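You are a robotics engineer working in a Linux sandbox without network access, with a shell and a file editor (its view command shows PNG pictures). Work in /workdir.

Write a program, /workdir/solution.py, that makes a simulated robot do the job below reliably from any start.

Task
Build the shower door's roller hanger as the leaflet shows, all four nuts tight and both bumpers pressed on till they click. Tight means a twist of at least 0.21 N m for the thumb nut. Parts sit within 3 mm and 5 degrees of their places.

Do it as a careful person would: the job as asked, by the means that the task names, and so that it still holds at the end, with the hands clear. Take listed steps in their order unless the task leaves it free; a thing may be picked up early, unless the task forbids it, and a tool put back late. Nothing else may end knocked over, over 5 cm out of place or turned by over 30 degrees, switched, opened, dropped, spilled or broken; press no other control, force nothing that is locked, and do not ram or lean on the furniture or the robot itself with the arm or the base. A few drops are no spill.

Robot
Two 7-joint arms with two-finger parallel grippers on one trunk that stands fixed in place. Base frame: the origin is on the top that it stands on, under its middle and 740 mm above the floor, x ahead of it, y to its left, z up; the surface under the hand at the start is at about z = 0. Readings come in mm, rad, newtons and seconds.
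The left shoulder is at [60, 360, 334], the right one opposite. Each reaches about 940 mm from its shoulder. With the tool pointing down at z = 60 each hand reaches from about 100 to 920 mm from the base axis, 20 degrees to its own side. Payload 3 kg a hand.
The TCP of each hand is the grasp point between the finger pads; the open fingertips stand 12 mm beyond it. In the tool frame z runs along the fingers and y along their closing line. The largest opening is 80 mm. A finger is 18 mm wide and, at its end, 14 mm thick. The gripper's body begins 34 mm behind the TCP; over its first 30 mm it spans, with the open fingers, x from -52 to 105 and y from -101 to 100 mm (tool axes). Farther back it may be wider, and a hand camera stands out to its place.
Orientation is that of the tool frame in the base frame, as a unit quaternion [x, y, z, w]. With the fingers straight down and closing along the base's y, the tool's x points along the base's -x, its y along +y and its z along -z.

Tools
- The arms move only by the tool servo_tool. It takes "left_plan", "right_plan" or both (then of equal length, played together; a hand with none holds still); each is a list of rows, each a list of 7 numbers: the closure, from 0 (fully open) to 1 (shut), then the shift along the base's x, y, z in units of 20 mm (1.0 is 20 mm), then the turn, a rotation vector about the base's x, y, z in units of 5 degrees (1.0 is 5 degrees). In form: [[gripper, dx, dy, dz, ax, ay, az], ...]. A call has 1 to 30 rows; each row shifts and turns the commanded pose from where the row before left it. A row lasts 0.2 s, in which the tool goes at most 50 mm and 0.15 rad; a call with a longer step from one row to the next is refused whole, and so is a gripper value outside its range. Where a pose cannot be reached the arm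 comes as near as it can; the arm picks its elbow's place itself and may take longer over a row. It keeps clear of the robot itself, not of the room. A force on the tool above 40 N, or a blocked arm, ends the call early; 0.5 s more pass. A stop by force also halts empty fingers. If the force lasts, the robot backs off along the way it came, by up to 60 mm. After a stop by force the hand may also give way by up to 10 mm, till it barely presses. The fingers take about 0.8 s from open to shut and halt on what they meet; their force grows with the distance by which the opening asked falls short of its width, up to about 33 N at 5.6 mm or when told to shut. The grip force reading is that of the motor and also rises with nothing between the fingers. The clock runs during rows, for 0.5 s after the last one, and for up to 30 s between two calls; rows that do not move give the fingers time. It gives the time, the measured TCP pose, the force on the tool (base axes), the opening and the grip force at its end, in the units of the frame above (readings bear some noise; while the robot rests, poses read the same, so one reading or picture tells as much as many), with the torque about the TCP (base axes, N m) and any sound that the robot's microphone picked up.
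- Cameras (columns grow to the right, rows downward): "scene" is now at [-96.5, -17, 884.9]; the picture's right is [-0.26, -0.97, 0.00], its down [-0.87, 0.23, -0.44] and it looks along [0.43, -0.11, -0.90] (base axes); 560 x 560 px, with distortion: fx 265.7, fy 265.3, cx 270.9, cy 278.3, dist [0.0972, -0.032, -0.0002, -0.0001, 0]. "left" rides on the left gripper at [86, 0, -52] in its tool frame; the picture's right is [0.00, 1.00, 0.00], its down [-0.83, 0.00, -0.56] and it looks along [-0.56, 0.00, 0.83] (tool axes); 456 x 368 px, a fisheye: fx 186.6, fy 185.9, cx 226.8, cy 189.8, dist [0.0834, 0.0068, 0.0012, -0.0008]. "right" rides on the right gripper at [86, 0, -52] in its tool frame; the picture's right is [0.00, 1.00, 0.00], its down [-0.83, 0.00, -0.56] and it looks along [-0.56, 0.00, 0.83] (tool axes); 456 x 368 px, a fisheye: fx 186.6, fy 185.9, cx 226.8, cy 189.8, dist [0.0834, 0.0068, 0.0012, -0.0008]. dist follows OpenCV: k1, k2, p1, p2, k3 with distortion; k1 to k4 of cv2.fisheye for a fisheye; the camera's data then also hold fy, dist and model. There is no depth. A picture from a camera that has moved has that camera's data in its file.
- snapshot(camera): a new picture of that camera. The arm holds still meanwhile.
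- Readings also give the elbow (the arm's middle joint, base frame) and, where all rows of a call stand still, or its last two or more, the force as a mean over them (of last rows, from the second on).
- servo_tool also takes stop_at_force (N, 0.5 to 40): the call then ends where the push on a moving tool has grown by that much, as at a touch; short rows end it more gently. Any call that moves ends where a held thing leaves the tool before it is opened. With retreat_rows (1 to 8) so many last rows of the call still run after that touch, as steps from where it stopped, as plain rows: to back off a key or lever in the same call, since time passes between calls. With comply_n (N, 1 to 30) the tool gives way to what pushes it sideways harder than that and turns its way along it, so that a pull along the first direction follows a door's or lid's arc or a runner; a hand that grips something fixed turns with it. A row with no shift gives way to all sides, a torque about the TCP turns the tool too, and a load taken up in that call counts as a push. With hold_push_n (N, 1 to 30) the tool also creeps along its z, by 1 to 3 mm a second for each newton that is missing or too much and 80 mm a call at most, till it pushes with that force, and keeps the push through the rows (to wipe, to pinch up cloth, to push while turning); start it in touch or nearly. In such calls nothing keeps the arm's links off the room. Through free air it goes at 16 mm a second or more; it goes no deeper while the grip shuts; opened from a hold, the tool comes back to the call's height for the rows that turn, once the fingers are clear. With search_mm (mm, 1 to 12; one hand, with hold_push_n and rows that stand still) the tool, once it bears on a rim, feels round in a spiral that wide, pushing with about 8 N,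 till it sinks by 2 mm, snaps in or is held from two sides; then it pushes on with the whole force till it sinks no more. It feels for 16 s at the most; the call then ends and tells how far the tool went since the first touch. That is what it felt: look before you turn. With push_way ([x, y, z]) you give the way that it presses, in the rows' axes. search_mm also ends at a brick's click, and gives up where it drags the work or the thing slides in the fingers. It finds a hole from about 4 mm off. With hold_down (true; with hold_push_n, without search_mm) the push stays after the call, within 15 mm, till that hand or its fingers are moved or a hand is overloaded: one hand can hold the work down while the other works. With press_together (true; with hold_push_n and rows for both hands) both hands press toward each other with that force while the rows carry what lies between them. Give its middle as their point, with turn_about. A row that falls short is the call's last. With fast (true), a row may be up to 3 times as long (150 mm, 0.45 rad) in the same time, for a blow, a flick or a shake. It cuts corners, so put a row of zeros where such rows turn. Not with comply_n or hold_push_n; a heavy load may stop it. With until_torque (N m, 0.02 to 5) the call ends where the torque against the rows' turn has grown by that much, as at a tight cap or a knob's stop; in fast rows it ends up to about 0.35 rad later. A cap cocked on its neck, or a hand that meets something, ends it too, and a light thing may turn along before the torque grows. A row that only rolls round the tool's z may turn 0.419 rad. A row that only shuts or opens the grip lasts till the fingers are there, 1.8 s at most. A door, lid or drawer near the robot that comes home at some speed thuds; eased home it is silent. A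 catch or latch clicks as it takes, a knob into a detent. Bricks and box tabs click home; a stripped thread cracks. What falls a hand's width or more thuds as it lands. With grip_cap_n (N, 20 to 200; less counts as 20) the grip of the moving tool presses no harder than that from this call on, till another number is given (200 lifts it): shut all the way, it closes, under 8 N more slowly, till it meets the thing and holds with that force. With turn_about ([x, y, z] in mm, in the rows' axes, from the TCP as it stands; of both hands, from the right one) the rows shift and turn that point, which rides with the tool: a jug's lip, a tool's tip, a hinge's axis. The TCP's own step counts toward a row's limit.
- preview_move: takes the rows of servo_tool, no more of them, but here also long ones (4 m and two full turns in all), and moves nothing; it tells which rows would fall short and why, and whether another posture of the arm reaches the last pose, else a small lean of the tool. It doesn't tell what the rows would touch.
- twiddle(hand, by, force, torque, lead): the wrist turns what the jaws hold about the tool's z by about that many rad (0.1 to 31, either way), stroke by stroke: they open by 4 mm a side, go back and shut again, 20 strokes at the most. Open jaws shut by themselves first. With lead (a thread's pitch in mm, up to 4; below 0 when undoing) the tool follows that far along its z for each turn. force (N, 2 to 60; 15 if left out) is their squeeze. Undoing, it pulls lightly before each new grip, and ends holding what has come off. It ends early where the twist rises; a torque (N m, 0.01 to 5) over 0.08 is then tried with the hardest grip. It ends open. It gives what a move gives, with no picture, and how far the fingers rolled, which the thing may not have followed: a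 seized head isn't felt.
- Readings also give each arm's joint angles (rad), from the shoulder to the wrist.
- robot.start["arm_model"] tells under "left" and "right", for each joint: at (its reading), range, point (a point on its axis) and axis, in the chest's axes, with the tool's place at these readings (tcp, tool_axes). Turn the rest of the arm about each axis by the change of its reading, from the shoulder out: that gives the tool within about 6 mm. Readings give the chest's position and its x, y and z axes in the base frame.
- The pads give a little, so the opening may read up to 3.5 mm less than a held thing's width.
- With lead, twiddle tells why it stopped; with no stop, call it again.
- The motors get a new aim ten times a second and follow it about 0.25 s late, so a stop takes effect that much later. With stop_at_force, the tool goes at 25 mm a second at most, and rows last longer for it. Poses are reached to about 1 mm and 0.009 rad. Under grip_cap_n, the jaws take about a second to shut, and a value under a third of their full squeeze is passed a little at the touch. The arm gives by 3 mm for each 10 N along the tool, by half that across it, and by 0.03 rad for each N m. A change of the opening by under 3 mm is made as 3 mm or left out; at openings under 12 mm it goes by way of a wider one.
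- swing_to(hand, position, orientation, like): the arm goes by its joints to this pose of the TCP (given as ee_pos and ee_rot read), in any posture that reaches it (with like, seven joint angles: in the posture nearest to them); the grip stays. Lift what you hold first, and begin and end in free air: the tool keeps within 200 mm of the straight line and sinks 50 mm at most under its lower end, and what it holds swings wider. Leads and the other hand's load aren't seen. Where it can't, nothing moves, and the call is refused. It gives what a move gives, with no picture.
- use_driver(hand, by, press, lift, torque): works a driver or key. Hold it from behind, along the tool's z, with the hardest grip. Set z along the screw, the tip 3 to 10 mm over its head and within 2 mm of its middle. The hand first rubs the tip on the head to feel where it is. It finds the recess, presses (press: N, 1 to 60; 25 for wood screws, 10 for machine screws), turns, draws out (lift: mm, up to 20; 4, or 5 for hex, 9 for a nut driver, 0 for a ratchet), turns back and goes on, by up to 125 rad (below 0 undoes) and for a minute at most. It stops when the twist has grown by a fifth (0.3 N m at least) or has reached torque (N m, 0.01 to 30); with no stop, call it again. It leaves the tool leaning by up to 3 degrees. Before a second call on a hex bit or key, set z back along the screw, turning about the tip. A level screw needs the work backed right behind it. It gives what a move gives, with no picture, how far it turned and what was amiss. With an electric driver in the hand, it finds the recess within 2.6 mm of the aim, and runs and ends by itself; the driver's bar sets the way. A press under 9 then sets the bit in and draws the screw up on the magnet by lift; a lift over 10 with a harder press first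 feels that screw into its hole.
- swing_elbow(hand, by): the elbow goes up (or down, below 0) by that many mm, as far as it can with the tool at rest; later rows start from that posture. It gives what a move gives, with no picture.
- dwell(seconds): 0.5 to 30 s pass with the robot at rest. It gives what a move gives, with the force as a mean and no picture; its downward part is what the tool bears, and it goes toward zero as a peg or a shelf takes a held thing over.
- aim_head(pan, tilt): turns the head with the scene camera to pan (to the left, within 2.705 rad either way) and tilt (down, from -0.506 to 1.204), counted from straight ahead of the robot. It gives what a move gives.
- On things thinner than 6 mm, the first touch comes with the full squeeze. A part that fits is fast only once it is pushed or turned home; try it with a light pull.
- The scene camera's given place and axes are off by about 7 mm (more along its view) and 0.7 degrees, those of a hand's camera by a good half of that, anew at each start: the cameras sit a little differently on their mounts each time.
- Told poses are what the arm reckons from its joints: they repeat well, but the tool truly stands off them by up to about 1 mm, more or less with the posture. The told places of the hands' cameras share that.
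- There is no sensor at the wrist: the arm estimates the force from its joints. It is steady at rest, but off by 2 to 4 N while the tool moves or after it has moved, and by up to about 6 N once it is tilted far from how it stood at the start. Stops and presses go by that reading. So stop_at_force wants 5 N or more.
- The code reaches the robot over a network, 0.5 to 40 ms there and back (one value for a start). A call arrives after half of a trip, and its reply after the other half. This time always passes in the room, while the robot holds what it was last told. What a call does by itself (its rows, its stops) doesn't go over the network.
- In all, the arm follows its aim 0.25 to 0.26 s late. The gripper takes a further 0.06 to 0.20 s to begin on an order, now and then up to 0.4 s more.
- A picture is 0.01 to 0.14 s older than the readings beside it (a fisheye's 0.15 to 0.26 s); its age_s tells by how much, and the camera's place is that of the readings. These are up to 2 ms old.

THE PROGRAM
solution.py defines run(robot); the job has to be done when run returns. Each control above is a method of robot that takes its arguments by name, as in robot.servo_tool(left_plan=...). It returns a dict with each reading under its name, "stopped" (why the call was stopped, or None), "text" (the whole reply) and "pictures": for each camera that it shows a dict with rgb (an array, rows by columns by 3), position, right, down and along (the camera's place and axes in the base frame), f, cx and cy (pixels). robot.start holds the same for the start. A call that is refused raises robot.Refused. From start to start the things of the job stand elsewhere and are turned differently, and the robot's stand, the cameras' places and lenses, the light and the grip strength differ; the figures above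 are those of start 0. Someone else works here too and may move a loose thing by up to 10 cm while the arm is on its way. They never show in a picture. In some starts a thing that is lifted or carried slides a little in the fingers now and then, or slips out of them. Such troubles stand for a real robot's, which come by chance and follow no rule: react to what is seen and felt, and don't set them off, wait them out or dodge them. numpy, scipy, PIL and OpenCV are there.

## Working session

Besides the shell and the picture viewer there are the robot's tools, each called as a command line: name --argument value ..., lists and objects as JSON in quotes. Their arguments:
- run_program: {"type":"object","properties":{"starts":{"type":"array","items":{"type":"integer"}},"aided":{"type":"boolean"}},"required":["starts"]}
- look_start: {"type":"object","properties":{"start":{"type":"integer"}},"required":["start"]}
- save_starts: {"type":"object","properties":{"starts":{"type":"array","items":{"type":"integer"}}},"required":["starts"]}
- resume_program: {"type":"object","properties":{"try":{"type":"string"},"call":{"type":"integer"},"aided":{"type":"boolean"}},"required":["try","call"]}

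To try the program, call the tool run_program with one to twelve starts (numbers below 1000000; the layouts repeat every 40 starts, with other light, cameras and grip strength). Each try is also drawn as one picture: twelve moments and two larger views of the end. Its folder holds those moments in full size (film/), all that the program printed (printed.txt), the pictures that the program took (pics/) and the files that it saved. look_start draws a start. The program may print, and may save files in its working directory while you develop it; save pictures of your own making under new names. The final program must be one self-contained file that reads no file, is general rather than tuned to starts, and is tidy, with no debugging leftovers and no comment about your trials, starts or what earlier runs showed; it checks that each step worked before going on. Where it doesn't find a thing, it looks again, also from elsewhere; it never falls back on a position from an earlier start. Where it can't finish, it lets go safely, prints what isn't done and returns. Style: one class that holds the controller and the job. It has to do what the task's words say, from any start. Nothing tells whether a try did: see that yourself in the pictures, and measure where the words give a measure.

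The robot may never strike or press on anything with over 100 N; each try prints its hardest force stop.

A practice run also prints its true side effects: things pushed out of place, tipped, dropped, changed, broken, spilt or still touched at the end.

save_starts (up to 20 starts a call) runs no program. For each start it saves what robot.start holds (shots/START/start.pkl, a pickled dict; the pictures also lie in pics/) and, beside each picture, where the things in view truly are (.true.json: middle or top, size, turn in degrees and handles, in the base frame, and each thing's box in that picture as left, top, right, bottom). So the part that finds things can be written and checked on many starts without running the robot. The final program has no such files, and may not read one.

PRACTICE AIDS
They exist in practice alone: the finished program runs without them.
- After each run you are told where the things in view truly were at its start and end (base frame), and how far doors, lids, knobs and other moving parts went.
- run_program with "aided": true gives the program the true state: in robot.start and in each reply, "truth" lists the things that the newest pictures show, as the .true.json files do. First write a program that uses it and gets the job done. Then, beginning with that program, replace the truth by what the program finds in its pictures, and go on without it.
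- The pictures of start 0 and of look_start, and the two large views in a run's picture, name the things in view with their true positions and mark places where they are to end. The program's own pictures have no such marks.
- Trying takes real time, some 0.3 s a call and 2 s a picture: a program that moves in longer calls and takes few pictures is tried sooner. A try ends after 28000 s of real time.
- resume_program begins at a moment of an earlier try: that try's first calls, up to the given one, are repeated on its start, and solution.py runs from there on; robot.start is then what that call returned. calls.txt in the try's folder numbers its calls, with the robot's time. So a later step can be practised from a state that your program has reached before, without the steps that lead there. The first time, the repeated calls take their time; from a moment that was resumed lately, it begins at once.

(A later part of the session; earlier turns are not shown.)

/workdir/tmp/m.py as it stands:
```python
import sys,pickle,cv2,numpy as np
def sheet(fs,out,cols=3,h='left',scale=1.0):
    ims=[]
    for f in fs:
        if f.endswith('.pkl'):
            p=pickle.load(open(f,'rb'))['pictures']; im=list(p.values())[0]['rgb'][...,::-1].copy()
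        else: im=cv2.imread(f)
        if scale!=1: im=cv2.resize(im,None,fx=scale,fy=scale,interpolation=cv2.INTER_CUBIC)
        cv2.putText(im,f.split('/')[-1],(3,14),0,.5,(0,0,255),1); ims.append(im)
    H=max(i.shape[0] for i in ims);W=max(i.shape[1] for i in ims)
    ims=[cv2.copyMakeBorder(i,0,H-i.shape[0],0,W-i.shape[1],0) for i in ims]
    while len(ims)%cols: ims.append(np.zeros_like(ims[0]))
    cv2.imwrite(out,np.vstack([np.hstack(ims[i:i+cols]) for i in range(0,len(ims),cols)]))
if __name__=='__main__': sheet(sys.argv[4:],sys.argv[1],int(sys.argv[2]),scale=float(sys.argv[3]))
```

```bash
cd /workdir; grep -v "map\|preview" runs/016_start0/log.txt | sed -n '18,400p' | grep -v "seize in\|seize right\|seize left\|lifted" | cut -c1-190 | head -150
```

```text
131 #99 ===== left roller (axle stud)
146 #113   v23 hover in hand: truth-belief (tool) [ 0.07 -0.12  0.4 ] tilt 0
150 #115 lower left roller (axle stud) 0 0 0.06 33.0
153 #119 sits left roller (axle stud) 0.61 [-0.07 -0.29  0.  ] 1.0
153 #119 ===== right roller (axle stud)
180 #137   v27 hover in hand: truth-belief (tool) [ 0.65 -0.27 -0.2 ] tilt 0
187 #142 lower right roller (axle stud) 0 0 -0.38 33.0
190 #146 sits right roller (axle stud) 0.58 [-0.8  0.   0. ] 1.0
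190 #146 ===== left washer (axle stud)
207 #163   v31 hover in hand: truth-belief (tool) [ 0.51 -0.05 -0.3 ] tilt 1
213 #168 lower left washer (axle stud) 0 0 -0.14 16.0
216 #172 sits left washer (axle stud) 0.49 [ 0.   -0.67  0.  ] 0.8
216 #172 ===== right washer (axle stud)
233 #189   v35 hover in hand: truth-belief (tool) [ 1.25  0.49 -0.1 ] tilt 1
236 #191 lower right washer (axle stud) 0 0 -0.29 16.0
239 #195 sits right washer (axle stud) 0.49 [-0.67 -0.73  0.  ] 0.8
239 #195 ===== left nut (axle stud)
255 #209   v39 hover in hand: truth-belief (tool) [ 1.31 -0.73 -0.5 ] tilt 0
260 #214 lower left nut (axle stud) 0 0 7.17 11.0
263 #215 stroke 3.55 False 3.55 36.02 [-1.    1.17  6.67] [-4.0, 4.8, 1.8]
273 #219 stroke 5.16 False 8.71 36.02 [ 0.9  -0.13  4.77] [-1.5, 3.0, -0.7]
282 #223 stroke 5.16 False 13.87 36.02 [-0.3   0.17  4.77] [-1.1, 2.6, 2.9]
290 #227 stroke 5.16 False 19.03 36.02 [-1.    0.77  4.37] [-5.1, 2.9, 0.9]
301 #231 stroke 5.17 False 24.2 36.02 [ 0.7  -0.73  1.67] [-1.6, -1.9, -2.4]
310 #235 stroke 5.17 False 29.36 36.02 [-1.3   0.77  1.67] [-6.1, 6.5, 1.7]
319 #239 stroke 5.16 False 34.53 36.02 [ 0.8  -0.33  0.07] [-1.8, 4.6, 0.0]
327 #243 stroke 3.32 True 37.85 36.02 [-0.3   0.17 -0.93] [-1.2, 0.0, 1.0]
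328 #244 try 0.03 True [-0.03, -0.32, 0.09]
334 #248 tight? 0.25 True [-0.11, -0.13, 0.02]
338 #252 stroke 0.35 True 38.23 36.02 [-0.1   0.27 -0.33] [-0.8, 1.0, -0.4]
339 #253 try 0.01 True [0.08, -0.26, -0.06]
344 #257 tight? 0.29 True [-0.17, 0.0, 0.05]
348 #261 stroke 0.37 True 38.61 36.02 [-0.9  -0.13 -0.03] [-2.9, 2.2, 2.0]
349 #262 try 0.01 True [-0.16, -0.2, 0.14]
355 #266 tight? 0.26 True [-0.07, -0.26, 0.02]
358 #270 stroke 0.96 True 39.58 36.02 [-1.    0.17 -0.53] [-3.7, 0.0, 0.4]
361 #271 try 0.23 False [-0.16, -0.32, -0.03]
366 #275 stroke 0.39 True 40.21 36.02 [-0.3  -0.03 -0.13] [-2.4, 0.6, -0.4]
367 #276 try 0.02 True [0.21, -0.24, 0.09]
372 #280 tight? 0.31 True [-0.46, -0.32, 0.28]
377 #284 stroke 1.94 True 42.17 36.02 [ 1.3  -0.03  0.47] [-0.7, 0.5, 0.4]
380 #285 try 0.23 False [0.03, -0.47, 0.14]
385 #289 stroke 0.37 True 42.78 36.02 [-1.1  -1.23 -0.53] [-2.5, -2.0, 0.2]
387 #290 try 0.23 False [0.01, -0.42, 0.44]
391 #294 stroke 0.22 True 43.23 36.02 [-0.8  -0.43  0.57] [-1.6, 1.6, -0.2]
392 #295 try 0.04 True [0.24, -0.32, 0.05]
398 #299 tight? 0.27 True [-0.05, -0.27, 0.1]
401 #303 stroke 0.34 True 43.61 36.02 [-0.1   0.17 -0.33] [-2.2, 1.5, -0.7]
402 #304 try 0.01 True [0.02, -0.43, 0.24]
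408 #308 tight? 0.29 True [-0.27, -0.37, 0.02]
412 #312 stroke 0.43 True 44.05 36.02 [-0.2   0.07  0.07] [-2.2, -1.1, 0.8]
414 #313 try 0.18 True [-0.07, 0.0, 0.03]
419 #317 tight? 0.07 True [0.13, -0.29, -0.11]
422 #321 sits left nut (axle stud) 0.42 [-0.22  0.39  0.  ] 1.0
422 #321 ===== right nut (axle stud)
437 #334 set_down
440 #338   v43 set_down in hand: truth-belief (tool) [ 0.49 -0.56 -0.29] tilt 0
465 #361   v47 hover in hand: truth-belief (tool) [ 1.28 -0.25  0.31] tilt 0
470 #366 lower right nut (axle stud) 0 0 7.24 11.0
472 #367 stroke 1.36 False 1.36 36.39 [0.17 0.5  6.74] [-4.1, 0.9, 2.2]
481 #371 stroke 5.16 False 6.52 36.39 [-0.73  0.2   6.14] [-1.5, 1.4, 2.1]
490 #375 stroke 5.16 False 11.68 36.39 [-0.53  0.1   5.84] [-1.9, 1.3, 5.7]
500 #379 stroke 5.16 False 16.84 36.39 [-0.93  0.1   1.64] [-2.8, 3.8, -3.7]
510 #383 stroke 5.16 False 22.0 36.39 [-0.63 -0.3   5.14] [-7.5, 3.5, 5.0]
520 #387 stroke 5.15 False 27.15 36.39 [-0.23 -0.2   0.44] [-4.0, 2.1, -2.7]
530 #391 stroke 5.15 True 32.31 36.39 [-0.13 -0.9   0.64] [-0.7, 1.5, 0.4]
532 #392 try 0.23 False [0.13, -0.06, 0.27]
540 #396 stroke 5.16 False 37.69 36.39 [-0.43 -1.3  -0.16] [-3.8, 0.5, -1.2]
547 #400 stroke 0.47 True 38.16 36.39 [-0.23 -0.   -0.66] [-1.9, 0.0, -1.9]
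548 #401 try 0.01 True [0.16, -0.27, 0.25]
552 #405 tight? 0.01 True [0.11, -0.2, 0.11]
555 #409 sits right nut (axle stud) 0.41 [0.22 0.61 0.  ] 1.0
555 #409 ===== gasket (clamp studs)
575 #426   v51 hover in hand: truth-belief (tool) [ 0.96 -0.08  0.  ] tilt 1
580 #428 lower gasket (clamp studs) 0 0 0.94 31.0
583 #432 sits gasket (clamp studs) 0.54 [0.68 0.72 0.  ] 1.0
583 #432 ===== left sleeve (clamp studs)
614 #450   v55 hover in hand: truth-belief (tool) [ 0.63 -0.33  0.19] tilt 1
619 #455 lower left sleeve (clamp studs) 0 0 26.17 27.0
625 #460 lower left sleeve (clamp studs) 1.2 0 -0.03 27.0
628 #464 sits left sleeve (clamp studs) 0.5 [2.42 0.89 0.  ] 0.62
628 #464 ===== right sleeve (clamp studs)
642 #478   v59 hover in hand: truth-belief (tool) [0.14 0.02 0.  ] tilt 0
648 #483 lower right sleeve (clamp studs) 0 0 -0.2 27.0
652 #487 sits right sleeve (clamp studs) 0.47 [2.27 0.36 0.  ] 0.69
652 #487 ===== clamp bar (clamp studs)
681 #506   v63 hover in hand: truth-belief (tool) [ 0.87  0.21 -0.1 ] tilt 1
687 #511 lower clamp bar (clamp studs) 0 0 5.23 17.0
692 #516 lower clamp bar (clamp studs) 1.2 0 16.93 17.0
697 #521 lower clamp bar (clamp studs) -1.2 0 9.53 17.0
703 #526 lower clamp bar (clamp studs) 0 1.2 -0.17 17.0
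706 #530 sits clamp bar (clamp studs) 0.57 [ 0.69 -0.46  0.  ] 1.0
706 #530 ===== left nut (clamp studs)
719 #542 set_down
724 #546   v67 set_down in hand: truth-belief (tool) [ 1.14  0.35 -0.45] tilt 0
745 #569   v71 hover in hand: truth-belief (tool) [ 1.53 -0.06 -0.3 ] tilt 0
750 #574 lower left nut (clamp studs) 0 0 7.09 11.0
752 #575 stroke 2.35 False 2.35 35.62 [0.07 1.09 6.59] [0.4, 4.4, -0.9]
762 #579 stroke 4.96 False 7.31 35.62 [ 0.37 -1.41  5.79] [-1.7, -4.1, -0.1]
770 #583 stroke 4.97 False 12.28 35.62 [-1.53  1.79  4.49] [-6.2, 8.0, 0.9]
779 #587 stroke 4.96 False 17.23 35.62 [-0.03 -0.91  2.59] [-3.1, 4.7, 1.1]
788 #591 stroke 4.96 False 22.2 35.62 [-0.53  0.49  3.79] [-6.9, 6.1, 2.4]
796 #595 stroke 4.97 False 27.17 35.62 [-0.13 -0.21  1.79] [-5.1, 4.6, 0.6]
806 #599 stroke 4.95 False 32.11 35.62 [-0.13 -0.11  0.39] [-3.2, 2.6, -2.6]
814 #603 stroke 4.97 False 37.08 35.62 [-0.63  0.19  0.39] [-7.6, 6.7, 3.3]
821 #607 stroke 0.76 True 37.84 35.62 [ 0.67 -0.21 -0.01] [0.7, -0.3, -0.6]
823 #608 try 0.23 False [-0.09, -0.54, 0.48]
831 #612 stroke 4.94 False 43.01 35.62 [-0.23  0.69  0.29] [-3.5, 4.7, 2.4]
833 #613 try 0.24 False [0.08, -0.29, 0.23]
840 #617 stroke 0.17 True 43.42 35.62 [-1.73 -0.31 -0.11] [-3.4, 2.6, -0.3]
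841 #618 try 0.11 True [0.06, -0.23, 0.13]
846 #622 tight? 0.13 True [0.05, -0.46, 0.07]
849 #626 sits left nut (clamp studs) 0.34 [0.88 0.57 0.  ] 1.0
849 #626 ===== right nut (clamp studs)
856 #629 swing left
870 #640 set_down
882 #645   v75 set_down in hand: truth-belief (tool) [ 0.23 -0.47 -0.6 ] tilt 0
905 #668   v79 hover in hand: truth-belief (tool) [ 0.21 -0.15 -0.3 ] tilt 0
910 #673 lower right nut (clamp studs) 0 0 9.53 11.0
915 #678 lower right nut (clamp studs) 1.2 0 6.83 11.0
916 #679 stroke 0.75 False 0.75 34.31 [0.14 0.4  6.63] [0.9, 0.7, -0.6]
924 #683 stroke 4.96 False 5.71 34.31 [0.24 0.2  5.53] [1.0, -0.1, -0.9]
933 #687 stroke 4.96 False 10.67 34.31 [ 0.44 -0.1   4.73] [-2.5, 0.7, 1.6]
941 #691 stroke 4.96 False 15.63 34.31 [0.24 0.2  4.13] [0.4, -0.2, -1.2]
950 #695 stroke 4.96 False 20.59 34.31 [ 0.34 -0.3   3.13] [-0.6, -0.3, -0.8]
958 #699 stroke 4.95 False 25.55 34.31 [ 0.54 -0.1   2.03] [2.0, 1.0, 0.3]
967 #703 stroke 4.95 False 30.5 34.31 [0.24 0.1  0.13] [0.1, 1.9, -0.5]
976 #707 stroke 4.97 False 35.47 34.31 [ 0.04 -0.   -0.87] [-0.5, 3.1, -1.8]
983 #711 stroke 2.68 True 38.15 34.31 [ 0.14 -0.4  -0.47] [1.9, -0.9, -2.2]
986 #712 try 0.23 False [-0.14, 0.01, 0.08]
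993 #716 stroke 2.56 True 40.94 34.31 [-0.26  0.7  -0.97] [0.5, 0.4, -0.5]
996 #717 try 0.24 False [-0.19, 0.22, 0.05]
1003 #721 stroke 1.01 True 42.19 34.31 [-0.36  0.3   1.93] [-0.8, 0.8, 2.1]
1004 #722 try 0.01 True [0.12, -0.01, 0.05]
1010 #726 tight? 0.3 True [-0.28, -0.11, 0.23]
1013 #730 stroke 0.01 True 42.2 34.31 [-0.46  0.1   0.33] [-0.1, 0.9, -1.8]
1015 #731 try 0.24 False [-0.05, -0.02, 0.13]
1022 #735 stroke 3.19 True 45.63 34.31 [-0.06 -0.   -0.47] [2.9, 2.4, -2.3]
1025 #736 try 0.24 False [-0.26, -0.11, 0.05]
1031 #740 stroke 0.05 True 45.91 34.31 [-0.16 -0.3  -0.17] [0.0, 1.4, -0.7]
1033 #741 try 0.24 False [-0.05, 0.0, 0.17]
1037 #745 stroke 0.03 True 46.18 34.31 [ 0.14 -0.2   0.23] [1.0, 0.6, -1.4]
1039 #746 try 0.24 False [-0.11, -0.05, 0.3]
1043 #750 stroke 0.01 True 46.43 34.31 [-0.46 -0.3  -0.07] [0.6, 0.1, -1.5]
1044 #751 try 0.01 True [-0.1, 0.05, 0.13]
1048 #755 tight? 0.01 True [0.07, -0.08, 0.15]
1051 #759 sits right nut (clamp studs) 0.39 [ 1.09 -0.1   0.  ] 1.0
1051 #759 ===== left bumper
1062 #763 swing right
1088 #777 set_down
```

```bash
cd /workdir; sed -n '/left bumper$/,$p' runs/016_start0/log.txt | cut -c1-330 | head -50; python3 tmp/m.py tmp/a.png 4 1 runs/016_start0/v08[1-9]* runs/016_start0/v09[0-2]*
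```

```text
1051 #759 ===== left bumper
1062 #763 swing right
1078 #768   v81 map [ 235. -221.  142.] gas0 cla0 rol0 was0 bus0 sle0 nut0 bum2 cpu 0.22
1078 #768 seize left bumper [ 233.86 -220.57    9.  ] axis [0.63 0.78 0.  ] score 0.71 yaw/lean [51. 42.]
1086 #776   v82 seize in hand: truth-belief (tool) [ 0.78  0.12 -0.51] tilt 93
1088 #777   lifted; width 15.1 [-4.58  0.    5.84]
1088 #777 set_down
1095 #781   v83 set_down in hand: truth-belief (tool) [-0.05  0.42 -0.61] tilt 19
1095 #781   v83 map [211. -70.  60.] gas0 cla0 rol0 was0 bus0 sle0 nut0 bum1 cpu 0.01
1101 #787   v84 map [223. -48.  52.] gas0 cla0 rol0 was0 bus0 sle0 nut0 bum1 cpu 0.02
1103 #791   v85 map [ 222. -161.   67.] gas0 cla0 rol0 was0 bus0 sle0 nut0 bum0 cpu 0.03
1108 #795   v86 map [ 240. -241.  227.] gas0 cla0 rol0 was0 bus0 sle0 nut0 bum2 cpu 1.02
1114 #799   v87 map [202. -83. 115.] gas0 cla0 rol0 was0 bus0 sle0 nut0 bum2 cpu 0.31
1114 #799 seize left bumper [ 161.15 -157.39   11.  ] axis [0. 0. 1.] score 0.69 yaw/lean [-120.    0.]
1122 #807   v88 seize in hand: truth-belief (tool) [ 1.63  0.16 -0.  ] tilt 0
1123 #808   lifted; width 15.1 [0.54 0.   7.2 ]
1127 #812   v89 hover in hand: truth-belief (tool) [ 0.77 -0.23  0.1 ] tilt 0
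1133 #817 lower left bumper 0 0 8.51 10.0
1138 #822 lower left bumper 1.2 0 8.91 10.0
1142 #827 lower left bumper -1.2 0 10.21 10.0
1146 #831 lower left bumper 0 1.2 7.71 10.0
1149 #832 press 25 0.01 t: 1149.3
left_ee_pos: [294.9, 51.9, 26.1]
left_ee_rot: [0.707, 0.707, 0.001, 0.001]
left_wrist_force: [-1.2, -0.7, 1.0]
left_ft_torque: [-0.05, -0.33, 0.2]
left_gripper_width: 16.9
left_grasp_force: 32.4
left_joint angles: [0.124, 0.436, 0.583, 2.627, -1.037, 0.274, 0.11]
left_elbow: [249.0, 291.1, 591.0]
right_ee_pos: [60.2, -840.3, 300.0]
right_ee_rot: [0.706, 0.708, 0.001, -0.002]
right_wrist_force: [1.1, 0.9, -1.2]
right_ft_torque: [-0.02, 0.12, 0.1]
right_gripper_width: 34.6
right_grasp_force: 0.1
right_joint angles: [-1.522, -0.161, -0.047, 2.34, -0.01, 0.965, 0.007]
right_elbow: [57.9, -391.1, 658.9]
left joints allow a turn about the tool's z of: [3.84, -3.491]
chest position: [-0.0, 0.0, 334.0]
chest axes: [[1.0, 0.0, 0.0], [0.0, 1.0, 0.0], [0.0, 0.0, 1.0]]
head pan, tilt: [-0.262, 1.114]
heard: snap
stopped in row 12 (left hand): the force on the tool changed by as much as was asked; the commanded pose now lies on the row's line, as far along as the tool got
1152 #833 press 36 -0.69 t: 1151.5
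left_ee_pos: [294.9, 51.7, 25.4]
left_ee_rot: [0.707, 0.707, 0.001, 0.001]
left_wrist_force: [-2.6, 0.3, 1.8]
left_ft_torque: [-0.12, -0.28, 0.24]
left_gripper_width: 16.9
```

View /workdir/tmp/a.png

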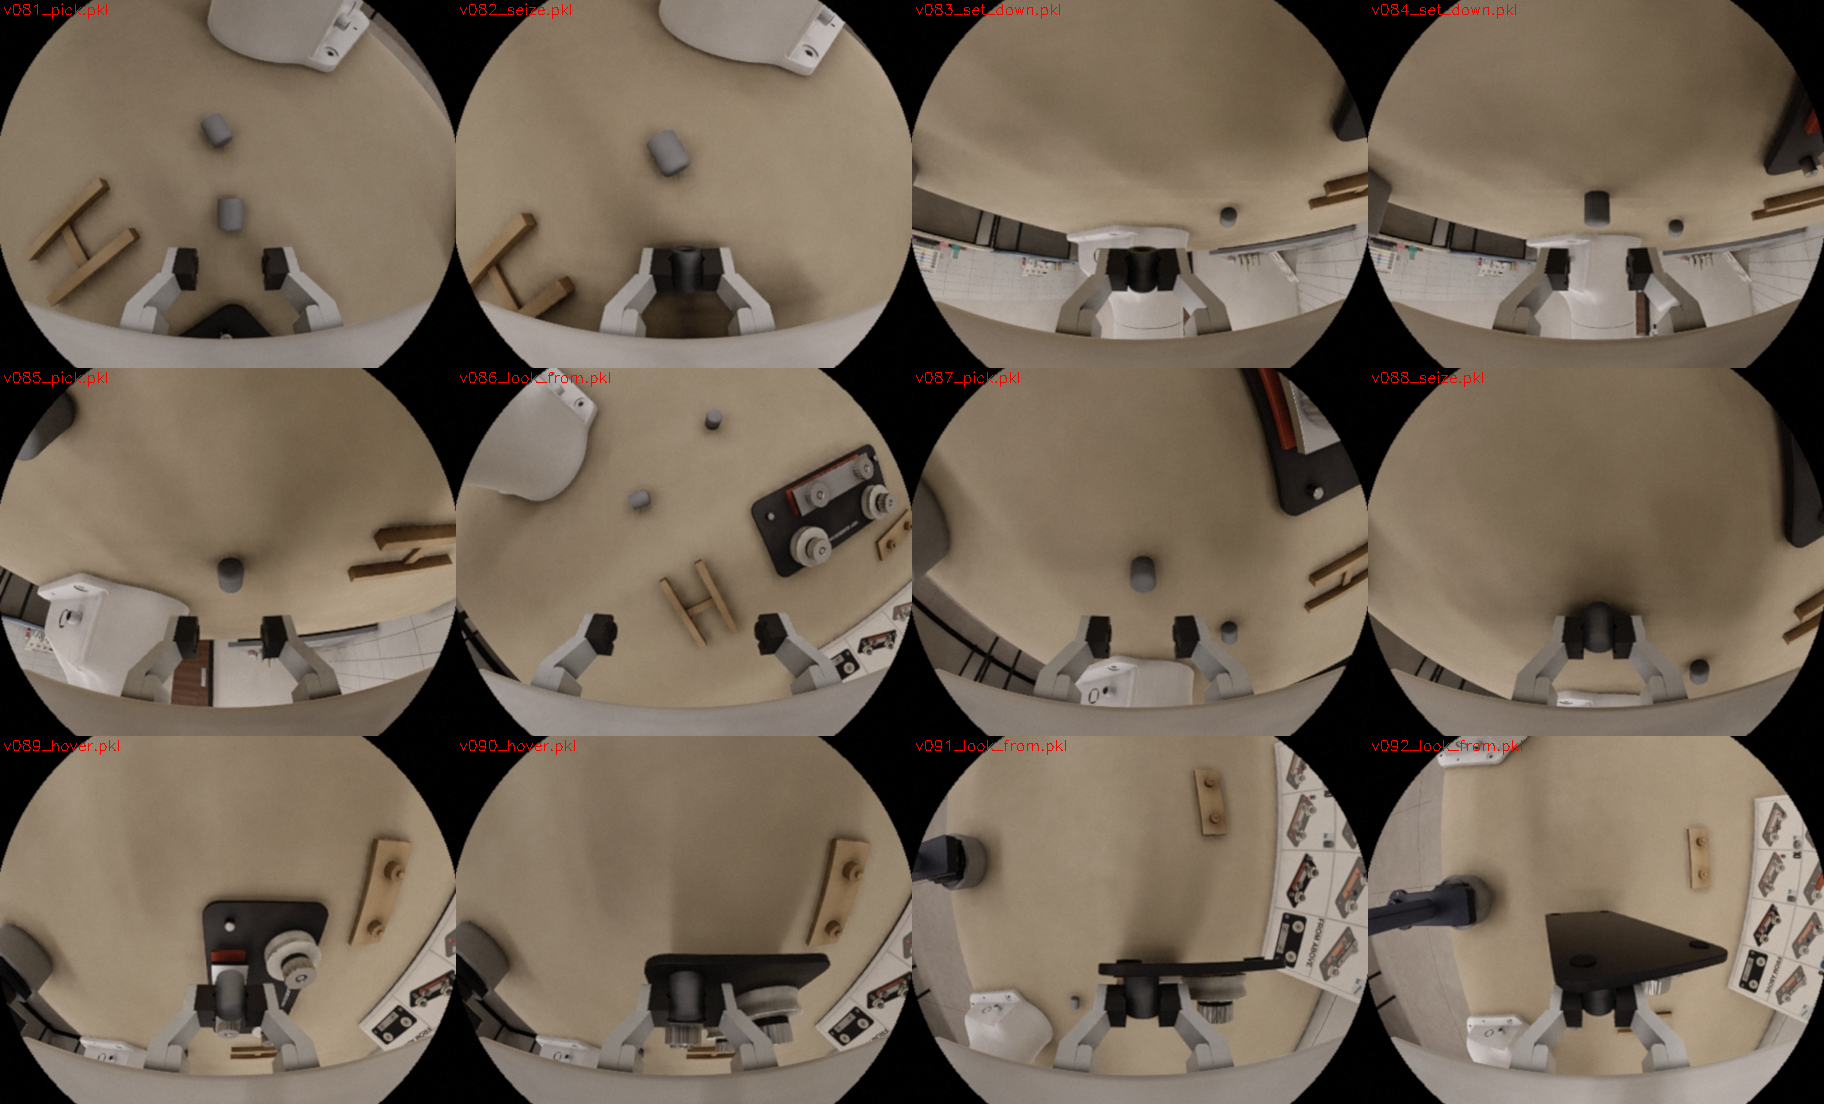

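```bash
cd /workdir; grep "stroke\|try\|tight" runs/016_start7/log.txt | cut -c1-100 | sed -n 5,28p; for s in 2 3 7; do echo "--- $s"; grep -B3 -A1 "STOPPED" runs/016_start$s/log.txt | grep -v preview| cut -c1-230; done; grep -h "in hand" runs/016_start{2,3,7}/log.txt | grep -v "seize in" | cut -c1-100 | head -30
```

```text
391 #298 stroke 5.16 False 21.56 38.37 [0.39 0.11 3.03] [-0.6, 0.7, 0.3]
400 #302 stroke 5.15 False 26.71 38.37 [0.19 0.01 2.53] [0.6, 1.4, -5.6]
409 #306 stroke 5.14 False 31.86 38.37 [0.49 0.11 0.93] [-1.1, -1.6, -1.5]
418 #310 stroke 5.17 False 37.02 38.37 [ 0.59 -0.09 -0.67] [2.0, 1.0, -1.3]
427 #314 stroke 5.15 False 42.17 38.37 [ 0.29  0.31 -0.97] [-2.1, -0.3, -1.7]
428 #315 try 0.13 True [-0.24, 0.07, 0.02]
435 #319 tight? 0.27 True [0.13, 0.08, -0.14]
440 #323 stroke 0.13 True 42.43 38.37 [ 0.29 -0.49 -0.67] [-0.2, -0.8, -0.3]
444 #324 try 0.24 False [0.22, -0.06, -0.04]
448 #328 stroke 0.07 True 42.74 38.37 [ 0.19 -0.19  0.03] [1.9, -1.0, -1.0]
450 #329 try 0.24 False [0.26, -0.05, -0.03]
455 #333 stroke 1.12 True 44.11 38.37 [-0.61  0.11  0.33] [-1.8, 1.8, -1.9]
456 #334 try 0.08 True [0.07, -0.01, -0.02]
461 #338 tight? 0.15 True [0.04, 0.14, -0.18]
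468 #342 stroke 5.16 False 49.35 38.37 [-0.71  0.61  0.13] [1.6, 4.4, -2.7]
470 #343 try 0.15 True [-0.13, 0.17, -0.03]
475 #347 tight? 0.31 False [-0.07, -0.06, 0.27]
481 #351 stroke 0.13 True 49.64 38.37 [ 0.29 -0.09 -0.07] [-2.3, -3.1, -0.8]
484 #352 try 0.24 False [-0.06, 0.14, 0.06]
490 #356 stroke 2.21 True 52.09 38.37 [-0.01  0.41 -0.17] [-0.9, 0.7, -0.9]
492 #357 try 0.24 False [0.2, 0.12, -0.01]
499 #361 stroke 5.15 False 57.48 38.37 [ 0.19  0.51 -0.07] [-2.5, 2.5, -1.0]
501 #362 try 0.17 True [-0.04, 0.15, -0.27]
507 #366 tight? 0.31 False [-0.11, -0.09, 0.1]
--- 2
161 #101   v21 map [178.  40. 113.] gas1 cla1 rol1 was2 bus2 sle2 nut5 bum2 cpu 0.45
161 #101 seize left bush [201.04 -40.35  10.  ] axis [0. 0. 1.] score 0.5 yaw/lean [-75.   0.]
170 #109   v22 seize in hand: truth-belief (tool) [0.35 0.22 0.  ] tilt 0
170 #110 STOPPED servo_tool stopped in row 4 (left hand): the held thing left the tool; the commanded pose is now the measured one t 171.1 [201.0, -39.9, 90.4] [59.7, -839.9, 300.0]
171 #110 MISHAP the bush slipped out of the fingers
--
244 #172   v33 map [177.  39. 113.] gas1 cla1 rol1 was2 bus1 sle2 nut5 bum2 cpu 0.41
244 #172 seize left bush [201.22 -40.26  10.  ] axis [0. 0. 1.] score 0.52 yaw/lean [-75.   0.]
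252 #180   v34 seize in hand: truth-belief (tool) [ 1.28 -0.29 -0.  ] tilt 0
252 #181 STOPPED servo_tool stopped in row 4 (left hand): the held thing left the tool; the commanded pose is now the measured one t 253.3 [201.3, -40.6, 88.7] [59.9, -839.6, 299.9]
253 #181 MISHAP the bush slipped out of the fingers
--- 3
0 #2 STOPPED servo_tool stopped in row 5 (right hand): the force on the tool passed its limit at 46 N (the readings are from after the stop); the commanded pose is now the measured one t 2.2 [523.8, 304.9, 300.9] [595.7, -173.4, 2
17 #12 cal left [-1.1   2.21  5.48 -0.11  0.26  0.19  0.17] [280.49 100.13  -0.    -0.  ]
--
176 #115   v21 map [319. 492. 108.] gas1 cla1 rol2 was2 bus0 sle2 nut4 bum2 cpu 0.28
176 #115 seize left roller [317.49 573.86   8.  ] axis [0. 0. 1.] score 0.58 yaw/lean [90.  0.]
184 #123   v22 seize in hand: truth-belief (tool) [0.86 0.4  0.  ] tilt 0
184 #124 STOPPED servo_tool stopped in row 5 (left hand): the held thing left the tool; the commanded pose is now the measured one t 185.3 [317.4, 574.1, 89.2] [60.2, -839.6, 299.8]
185 #124 MISHAP the roller slipped out of the fingers
--- 7
145 #96 seize left bush [468.73 382.86  10.  ] axis [0. 0. 1.] score 0.51 yaw/lean [90.  0.]
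150 #101   v21 seize in hand: truth-belief (tool) [0.86 0.26 0.  ] tilt 0
151 #102   lifted; width 14.4 [-0.26  0.   10.2 ]
151 #104 STOPPED servo_tool stopped in row 14 (left hand): the held thing left the tool; the commanded pose is now the measured one t 154.6 [440.8, 106.3, 90.0] [61.7, -839.0, 299.5]
155 #104 MISHAP the bush slipped out of the fingers
--
537 #384 tight? 0.28 True [-0.06, 0.03, 0.02]
542 #387 MISHAP the left nut (axle stud) does not tighten
544 #389 ===== left nut (axle stud)
544 #391 STOPPED servo_tool stopped in row 8 (right hand): the held thing left the tool; the commanded pose is now the measured one t 546.0 [60.4, 840.0, 300.4] [355.6, 119.8, 89.8]
546 #391 MISHAP the nut slipped out of the fingers
151 #91   v19 set_down in hand: truth-belief (tool) [-0.25 -0.54 -0.09] tilt 0
198 #136   v27 hover in hand: truth-belief (tool) [ 1.03 -0.27 -0.4 ] tilt 0
234 #162   v31 set_down in hand: truth-belief (tool) [ 0.05 -0.53  0.54] tilt 0
298 #206   v38 set_down in hand: truth-belief (tool) [-0.29  0.35 -1.13] tilt 174
123 #75   v15 hover in hand: truth-belief (tool) [-0.11  0.1  -0.1 ] tilt 1
147 #98   v19 hover in hand: truth-belief (tool) [-0.88 -0.24 -0.1 ] tilt 0
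210 #148   v26 hover in hand: truth-belief (tool) [ 1.28 -0.08 -0.1 ] tilt 0
121 #82   v18 hover in hand: truth-belief (tool) [ 0.19 -0.74  0.5 ] tilt 0
178 #127   v25 hover in hand: truth-belief (tool) [ 0.29 -0.19 -0.6 ] tilt 0
206 #153   v29 hover in hand: truth-belief (tool) [ 0.27  0.4  -0.2 ] tilt 0
245 #178   v33 hover in hand: truth-belief (tool) [-0.24  0.03  0.5 ] tilt 1
273 #204   v37 hover in hand: truth-belief (tool) [ 0.12 -0.3  -0.19] tilt 1
312 #240   v41 hover in hand: truth-belief (tool) [-1.45  0.21  0.  ] tilt 0
349 #276   v45 hover in hand: truth-belief (tool) [ 0.75  0.98 -0.2 ] tilt 0
576 #415   v49 hover in hand: truth-belief (tool) [ 0.51  0.92 -0.1 ] tilt 1
578 #419   v50 hover in hand: truth-belief (tool) [ 0.2   0.53 -0.3 ] tilt 1
606 #451   v51 hover in hand: truth-belief (tool) [ 0.67  0.31 -1.1 ] tilt 0
640 #488   v52 hover in hand: truth-belief (tool) [ 0.35  0.65 -1.6 ] tilt 0
670 #522   v53 hover in hand: truth-belief (tool) [ 0.81  0.16 -2.5 ] tilt 0
```

```bash
cd /workdir; wc -l src/*.py; cat mk.sh; cat src/a0_head.py src/a1_shapes.py
```

```text
  113 src/a0_head.py
   99 src/a1_shapes.py
  216 src/a2_vision.py
  200 src/b0_motion.py
  148 src/c0_plan.py
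  221 src/d0_look.py
  203 src/e0_handle.py
  174 src/f0_job.py
    2 src/y0_run.py
   51 src/z_debug.py
 1427 total
#!/bin/bash
# mk.sh [final]
export LC_ALL=C; cd /workdir
if [ "$1" = final ]; then cat src/[a-y]*.py > solution.py; else cat src/[a-z]*.py > solution.py; fi
python3 -m pyflakes solution.py 2>/dev/null | head; python3 -c "import solution" && wc -l solution.py
"""Builds the shower door's roller hanger: bushes, rollers, washers and nuts on the axle studs;
gasket, sleeves, clamp bar and nuts on the clamp studs; a bumper on each pin.

Lengths are in mm and angles in rad. A tool pose is (x, y, z, yaw, lean): the fingers close along
a level line that yaw turns about the vertical, and lean tips the tool about that line (above 0:
the hand camera goes up). Yaw is not wrapped, so it also tells how far the wrist is wound.
"""
from types import SimpleNamespace

import cv2
import numpy as np
from scipy.optimize import least_squares
from scipy.spatial.transform import Rotation

DEG = np.pi / 180
TAU = 2 * np.pi
UP = np.array([0.0, 0.0, 1.0])
HANDS = ("left", "right")
OTHER = {"left": "right", "right": "left"}
CAMERA_AT = np.array([86.0, 0.0, -52.0])

PLATE = SimpleNamespace(half=(56.0, 120.0), corner=14.5, top=8.0, under=3.5)
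LEAFLET = SimpleNamespace(half=(97.0, 210.0), top=266.0, foot=9.0, slope=58.4 * DEG)
LEVEL = np.eye(3)[:2]
ON_SIDE = Rotation.from_rotvec([0, TAU / 4, 0]).as_matrix()
UPSIDE_DOWN = ON_SIDE @ ON_SIDE
LEAN_RANGE = (-32 * DEG, 50 * DEG)
TRAVEL_Z = 90.0
LOOK_BACK = 45.0
PITCH = 1.25
TIGHT = 0.3


class Mishap(Exception):
    """A step went wrong and may be tried again."""


# ---------------------------------------------------------------------- geometry

def unit(v):
    return v / np.maximum(np.linalg.norm(v, axis=-1, keepdims=True), 1e-9)


def wrap(angle, period=TAU):
    return (angle + period / 2) % period - period / 2


def heading(yaw):
    return np.array([np.cos(yaw), np.sin(yaw), 0.0])


def turned(yaw):
    return Rotation.from_rotvec(yaw * UP).as_matrix()


def tool_axes(poses):
    """The tool's axes, as the columns of a matrix, for one pose or many."""
    poses = np.asarray(poses, float)
    cy, sy, cl, sl = np.cos(poses[..., 3]), np.sin(poses[..., 3]), np.cos(poses[..., 4]), np.sin(poses[..., 4])
    x = np.stack([-cy * cl, -sy * cl, sl], -1)
    y = np.stack([-sy, cy, 0 * cy], -1)
    return np.stack([x, y, np.cross(x, y)], -1)


def shifted(poses, offset):
    poses = np.array(poses, float)
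    poses[..., :3] += offset
    return poses


def backed(poses, distance):
    return shifted(poses, -tool_axes(poses)[..., 2] * np.asarray(distance)[..., None])


def raised(poses, height):
    """Backed along the fingers till the TCP is at least that high."""
    poses = np.asarray(poses, float)
    return backed(poses, np.maximum(height - poses[..., 2], 0) / np.cos(poses[..., 4]))


def prism(place, yaw, half, radius, top):
    """An upright obstacle: a rectangle of these half sizes, grown by the radius."""
    return np.array([place[0], place[1], yaw, half[0], half[1], radius, top], float)


def prism_distance(points, prisms):
    """From each point to each prism; the prisms' index comes last."""
    x, y, yaw, half_x, half_y, radius, top = np.asarray(prisms, float).reshape(-1, 7).T
    dx, dy = points[..., :1] - x, points[..., 1:2] - y
    along = np.maximum(np.abs(dx * np.cos(yaw) + dy * np.sin(yaw)) - half_x, 0)
    across = np.maximum(np.abs(dy * np.cos(yaw) - dx * np.sin(yaw)) - half_y, 0)
    side, above = np.hypot(along, across) - radius, points[..., 2:] - top
    return np.hypot(np.maximum(side, 0), np.maximum(above, 0)) + np.minimum(np.maximum(side, above), 0)


def hand_spheres(opening):
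    """Spheres (x, y, z, radius) in the tool frame that fill the fingers, hand, camera and wrist."""
    pad = opening / 2
    half = [(x, pad + y, 9, 3) for x in (-6, 0, 6) for y in (3, 11)]
    half += [(0, pad + 9, -1, 9), (0, pad + 12, -13, 11), (0, pad + 15, -25, 12)]
    half += [(x, y, -50, 16) for x in (-10, 10) for y in (14, 38, 62, 85)]
    half += [(0, y, -80, 29) for y in (15, 45, 73)]
    half += [(-44, y, z, 9) for y in (7, 22) for z in (-54, -80)]
    whole = half + [(x, -y, z, r) for x, y, z, r in half]
    whole += [(92, 0, -64, 19), (60, 0, -82, 9), (45, 45, -135, 28), (0, 0, -145, 46), (0, 0, -190, 48), (0, 0, -235, 50)]
    return np.array(whole, float)


def lowest_tcp(lean):
    """The TCP's height above a surface that the fingertips just clear."""
    return 12.6 * np.cos(lean) + 9.6 * np.abs(np.sin(lean))


# ---------------------------------------------------------------------- the parts and their seats

def rim(half, corner, spacing):
    """Points round a rectangle with rounded corners (or a circle), and their outward normals."""
    inner = np.array(half) - corner
    count = 4 * int(np.ceil(max(corner * TAU / spacing, 16) / 4)) if corner else 0
    normals = [heading(TAU * (k + 0.5) / count)[:2] for k in range(count)]
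    points = [np.sign(normal) * inner + corner * normal for normal in normals]
    for normal in np.array([[1, 0], [-1, 0], [0, 1], [0, -1]]):
        count = int(2 * inner @ np.abs(normal[::-1]) / spacing)
        points += [normal * half + normal[::-1] * inner * (2 * (k + 0.5) / count - 1) for k in range(count)]
        normals += [normal] * count
    return np.c_[points, np.zeros(len(points))], np.c_[normals, np.zeros(len(normals))]


def circle(radius):
    return rim((radius, radius), radius, 3.0)


def make_kind(name, count, width, height, hole, grip, tint, rings=None, hub=None, length=0, blind=False, store=0.0):
    """A kind of part, with its edges about its middle; z runs along its bore and x along a strip.

    grip: the TCP's height above its bottom. tint: ranges of brightness, warmth and redness against the table's.
    rings: (radius, height) of its round edges if it is no plain cylinder. store: how high it lies at first."""
    half = (length / 2 or width / 2, width / 2)
    holes_at = (-45, 45) if length else (0,)
    edges = []
    for radius, z in rings or [(width / 2, 0), (width / 2, height)]:
        points, normals = rim(half, 0, 4.0) if length else circle(radius)
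        edges.append((points + UP * z, normals, normals, np.full(len(points), 1 if z else -1)))
    for radius in filter(None, (hole, hub)):
        points, normals = circle(radius)
        edges += [(points + [x, 0, z], normals, 0 * normals, np.full(len(points), 1 if z else -1))
                  for x in holes_at for z in ((0,) if blind else (0, height))]
    points, outward, sides, ends = map(np.concatenate, zip(*edges))
    flanks = [(side * width / 2, z - height / 2) for z in np.arange(3, height - 2, 2.5) for side in (1, -1) if not length]
    return SimpleNamespace(name=name, count=count, width=width, height=height, hole=hole, grip=grip, store=store,
                           tint=np.array(tint).T, length=length, holes_at=holes_at, blind=blind, one_way=rings is not None,
                           radius=max(radius for radius, _ in rings) if rings else width / 2,
                           points=points - UP * height / 2, tangents=np.cross(UP, outward), sides=sides, ends=ends,
                           flanks=np.array(flanks).reshape(-1, 2))


GREY = [(-0.4, -0.07), (-0.16, 0.02)]
BUSH = make_kind("bush", 2, 15, 20, 4.6, 20, [(-1.2, 0.7), (0.22, 1.3), (-0.03, 0.3)], [(11, 0), (11, 3), (7.5, 20)])
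ROLLER = make_kind("roller", 2, 50, 16, 8, 14, [(-0.15, 0.9), *GREY], hub=13)
WASHER = make_kind("washer", 2, 27, 5, 4.5, 12.5, [(-2.6, -0.55), (-0.4, 0.15), (-0.15, 0.12)], store=18)
NUT = make_kind("nut", 4, 28, 12, 4.7, 14, [(-0.6, 0.9), *GREY])
GASKET = make_kind("gasket", 1, 32, 4, 5, 11.5, [(-1.0, 0.3), (0.45, 1.4), (0.3, 0.9)], length=140, store=12)
SLEEVE = make_kind("sleeve", 2, 18, 10, 4.6, 13, [(-1.3, 0.3), (-1.5, -0.4), (-0.8, -0.17)])
BAR = make_kind("clamp bar", 1, 32, 6, 5, 12, [(-0.7, 0.8), *GREY], length=140, store=12)
BUMPER = make_kind("bumper", 2, 18, 22, 4.3, 19, [(-1.1, 0.1), *GREY], [(9, 0), (7.8, 21.2)], blind=True)
KINDS = (GASKET, BAR, ROLLER, WASHER, BUSH, SLEEVE, NUT, BUMPER)

AXLE_STUD, CLAMP_STUD, PIN = (26, 70, 44), (-34, 45, 39), (-34, 103, 18)
LEAFLET_STEPS = [(BUSH, AXLE_STUD, 8), (ROLLER, AXLE_STUD, 11), (WASHER, AXLE_STUD, 28), (NUT, AXLE_STUD, 33),
                 (GASKET, CLAMP_STUD, 8), (SLEEVE, CLAMP_STUD, 12), (BAR, CLAMP_STUD, 22), (NUT, CLAMP_STUD, 28),
                 (BUMPER, PIN, 8)]
SEATS = [SimpleNamespace(kind=kind, middle=np.array([x, side * y, bottom + kind.height / 2]), stud_top=top,
                         name={1: "left ", 0: "", -1: "right "}[side] + kind.name
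                         + {AXLE_STUD: " (axle stud)", CLAMP_STUD: " (clamp studs)", PIN: ""}[x, y, top])
         for kind, (x, y, top), bottom in LEAFLET_STEPS for side in ((0,) if kind.length else (1, -1))]


def standing(thing):
    return abs(thing.axes[2, 2]) > 0.7


def upright(thing):
    return standing(thing) and (thing.axes[2, 2] > 0 or not thing.kind.one_way)


def half_height(kind, axes):
    """How far the part reaches below its middle when it is turned like this."""
    steep = np.abs(axes[..., 2, 2])
    return steep * kind.height / 2 + np.sqrt(np.maximum(1 - steep ** 2, 0)) * (kind.length / 2 or (kind.radius + kind.width / 2) / 2)


def yaw_of(thing):
    x, y, _ = thing.axes[:, 0 if standing(thing) else 2]
    return np.arctan2(y, x)


def prism_of(thing):
    kind, top = thing.kind, thing.place[2] + half_height(thing.kind, thing.axes)
    if kind.length:
        return prism(thing.place, yaw_of(thing), (kind.length / 2, kind.width / 2), 0, top)
    if standing(thing):
        return prism(thing.place, 0, (0, 0), kind.radius, top)
    return prism(thing.place, yaw_of(thing), (kind.height / 2, kind.radius), 0, top)


def spheres_of(thing):
    """Spheres that cover the part."""
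    along = np.linspace(-60, 60, 7) if thing.kind.length else np.zeros(1)
    radius = np.hypot(thing.kind.radius, thing.kind.height / 2) + 2
    return np.c_[thing.place + np.outer(along, thing.axes[:, 0]), np.full(len(along), radius)]
```

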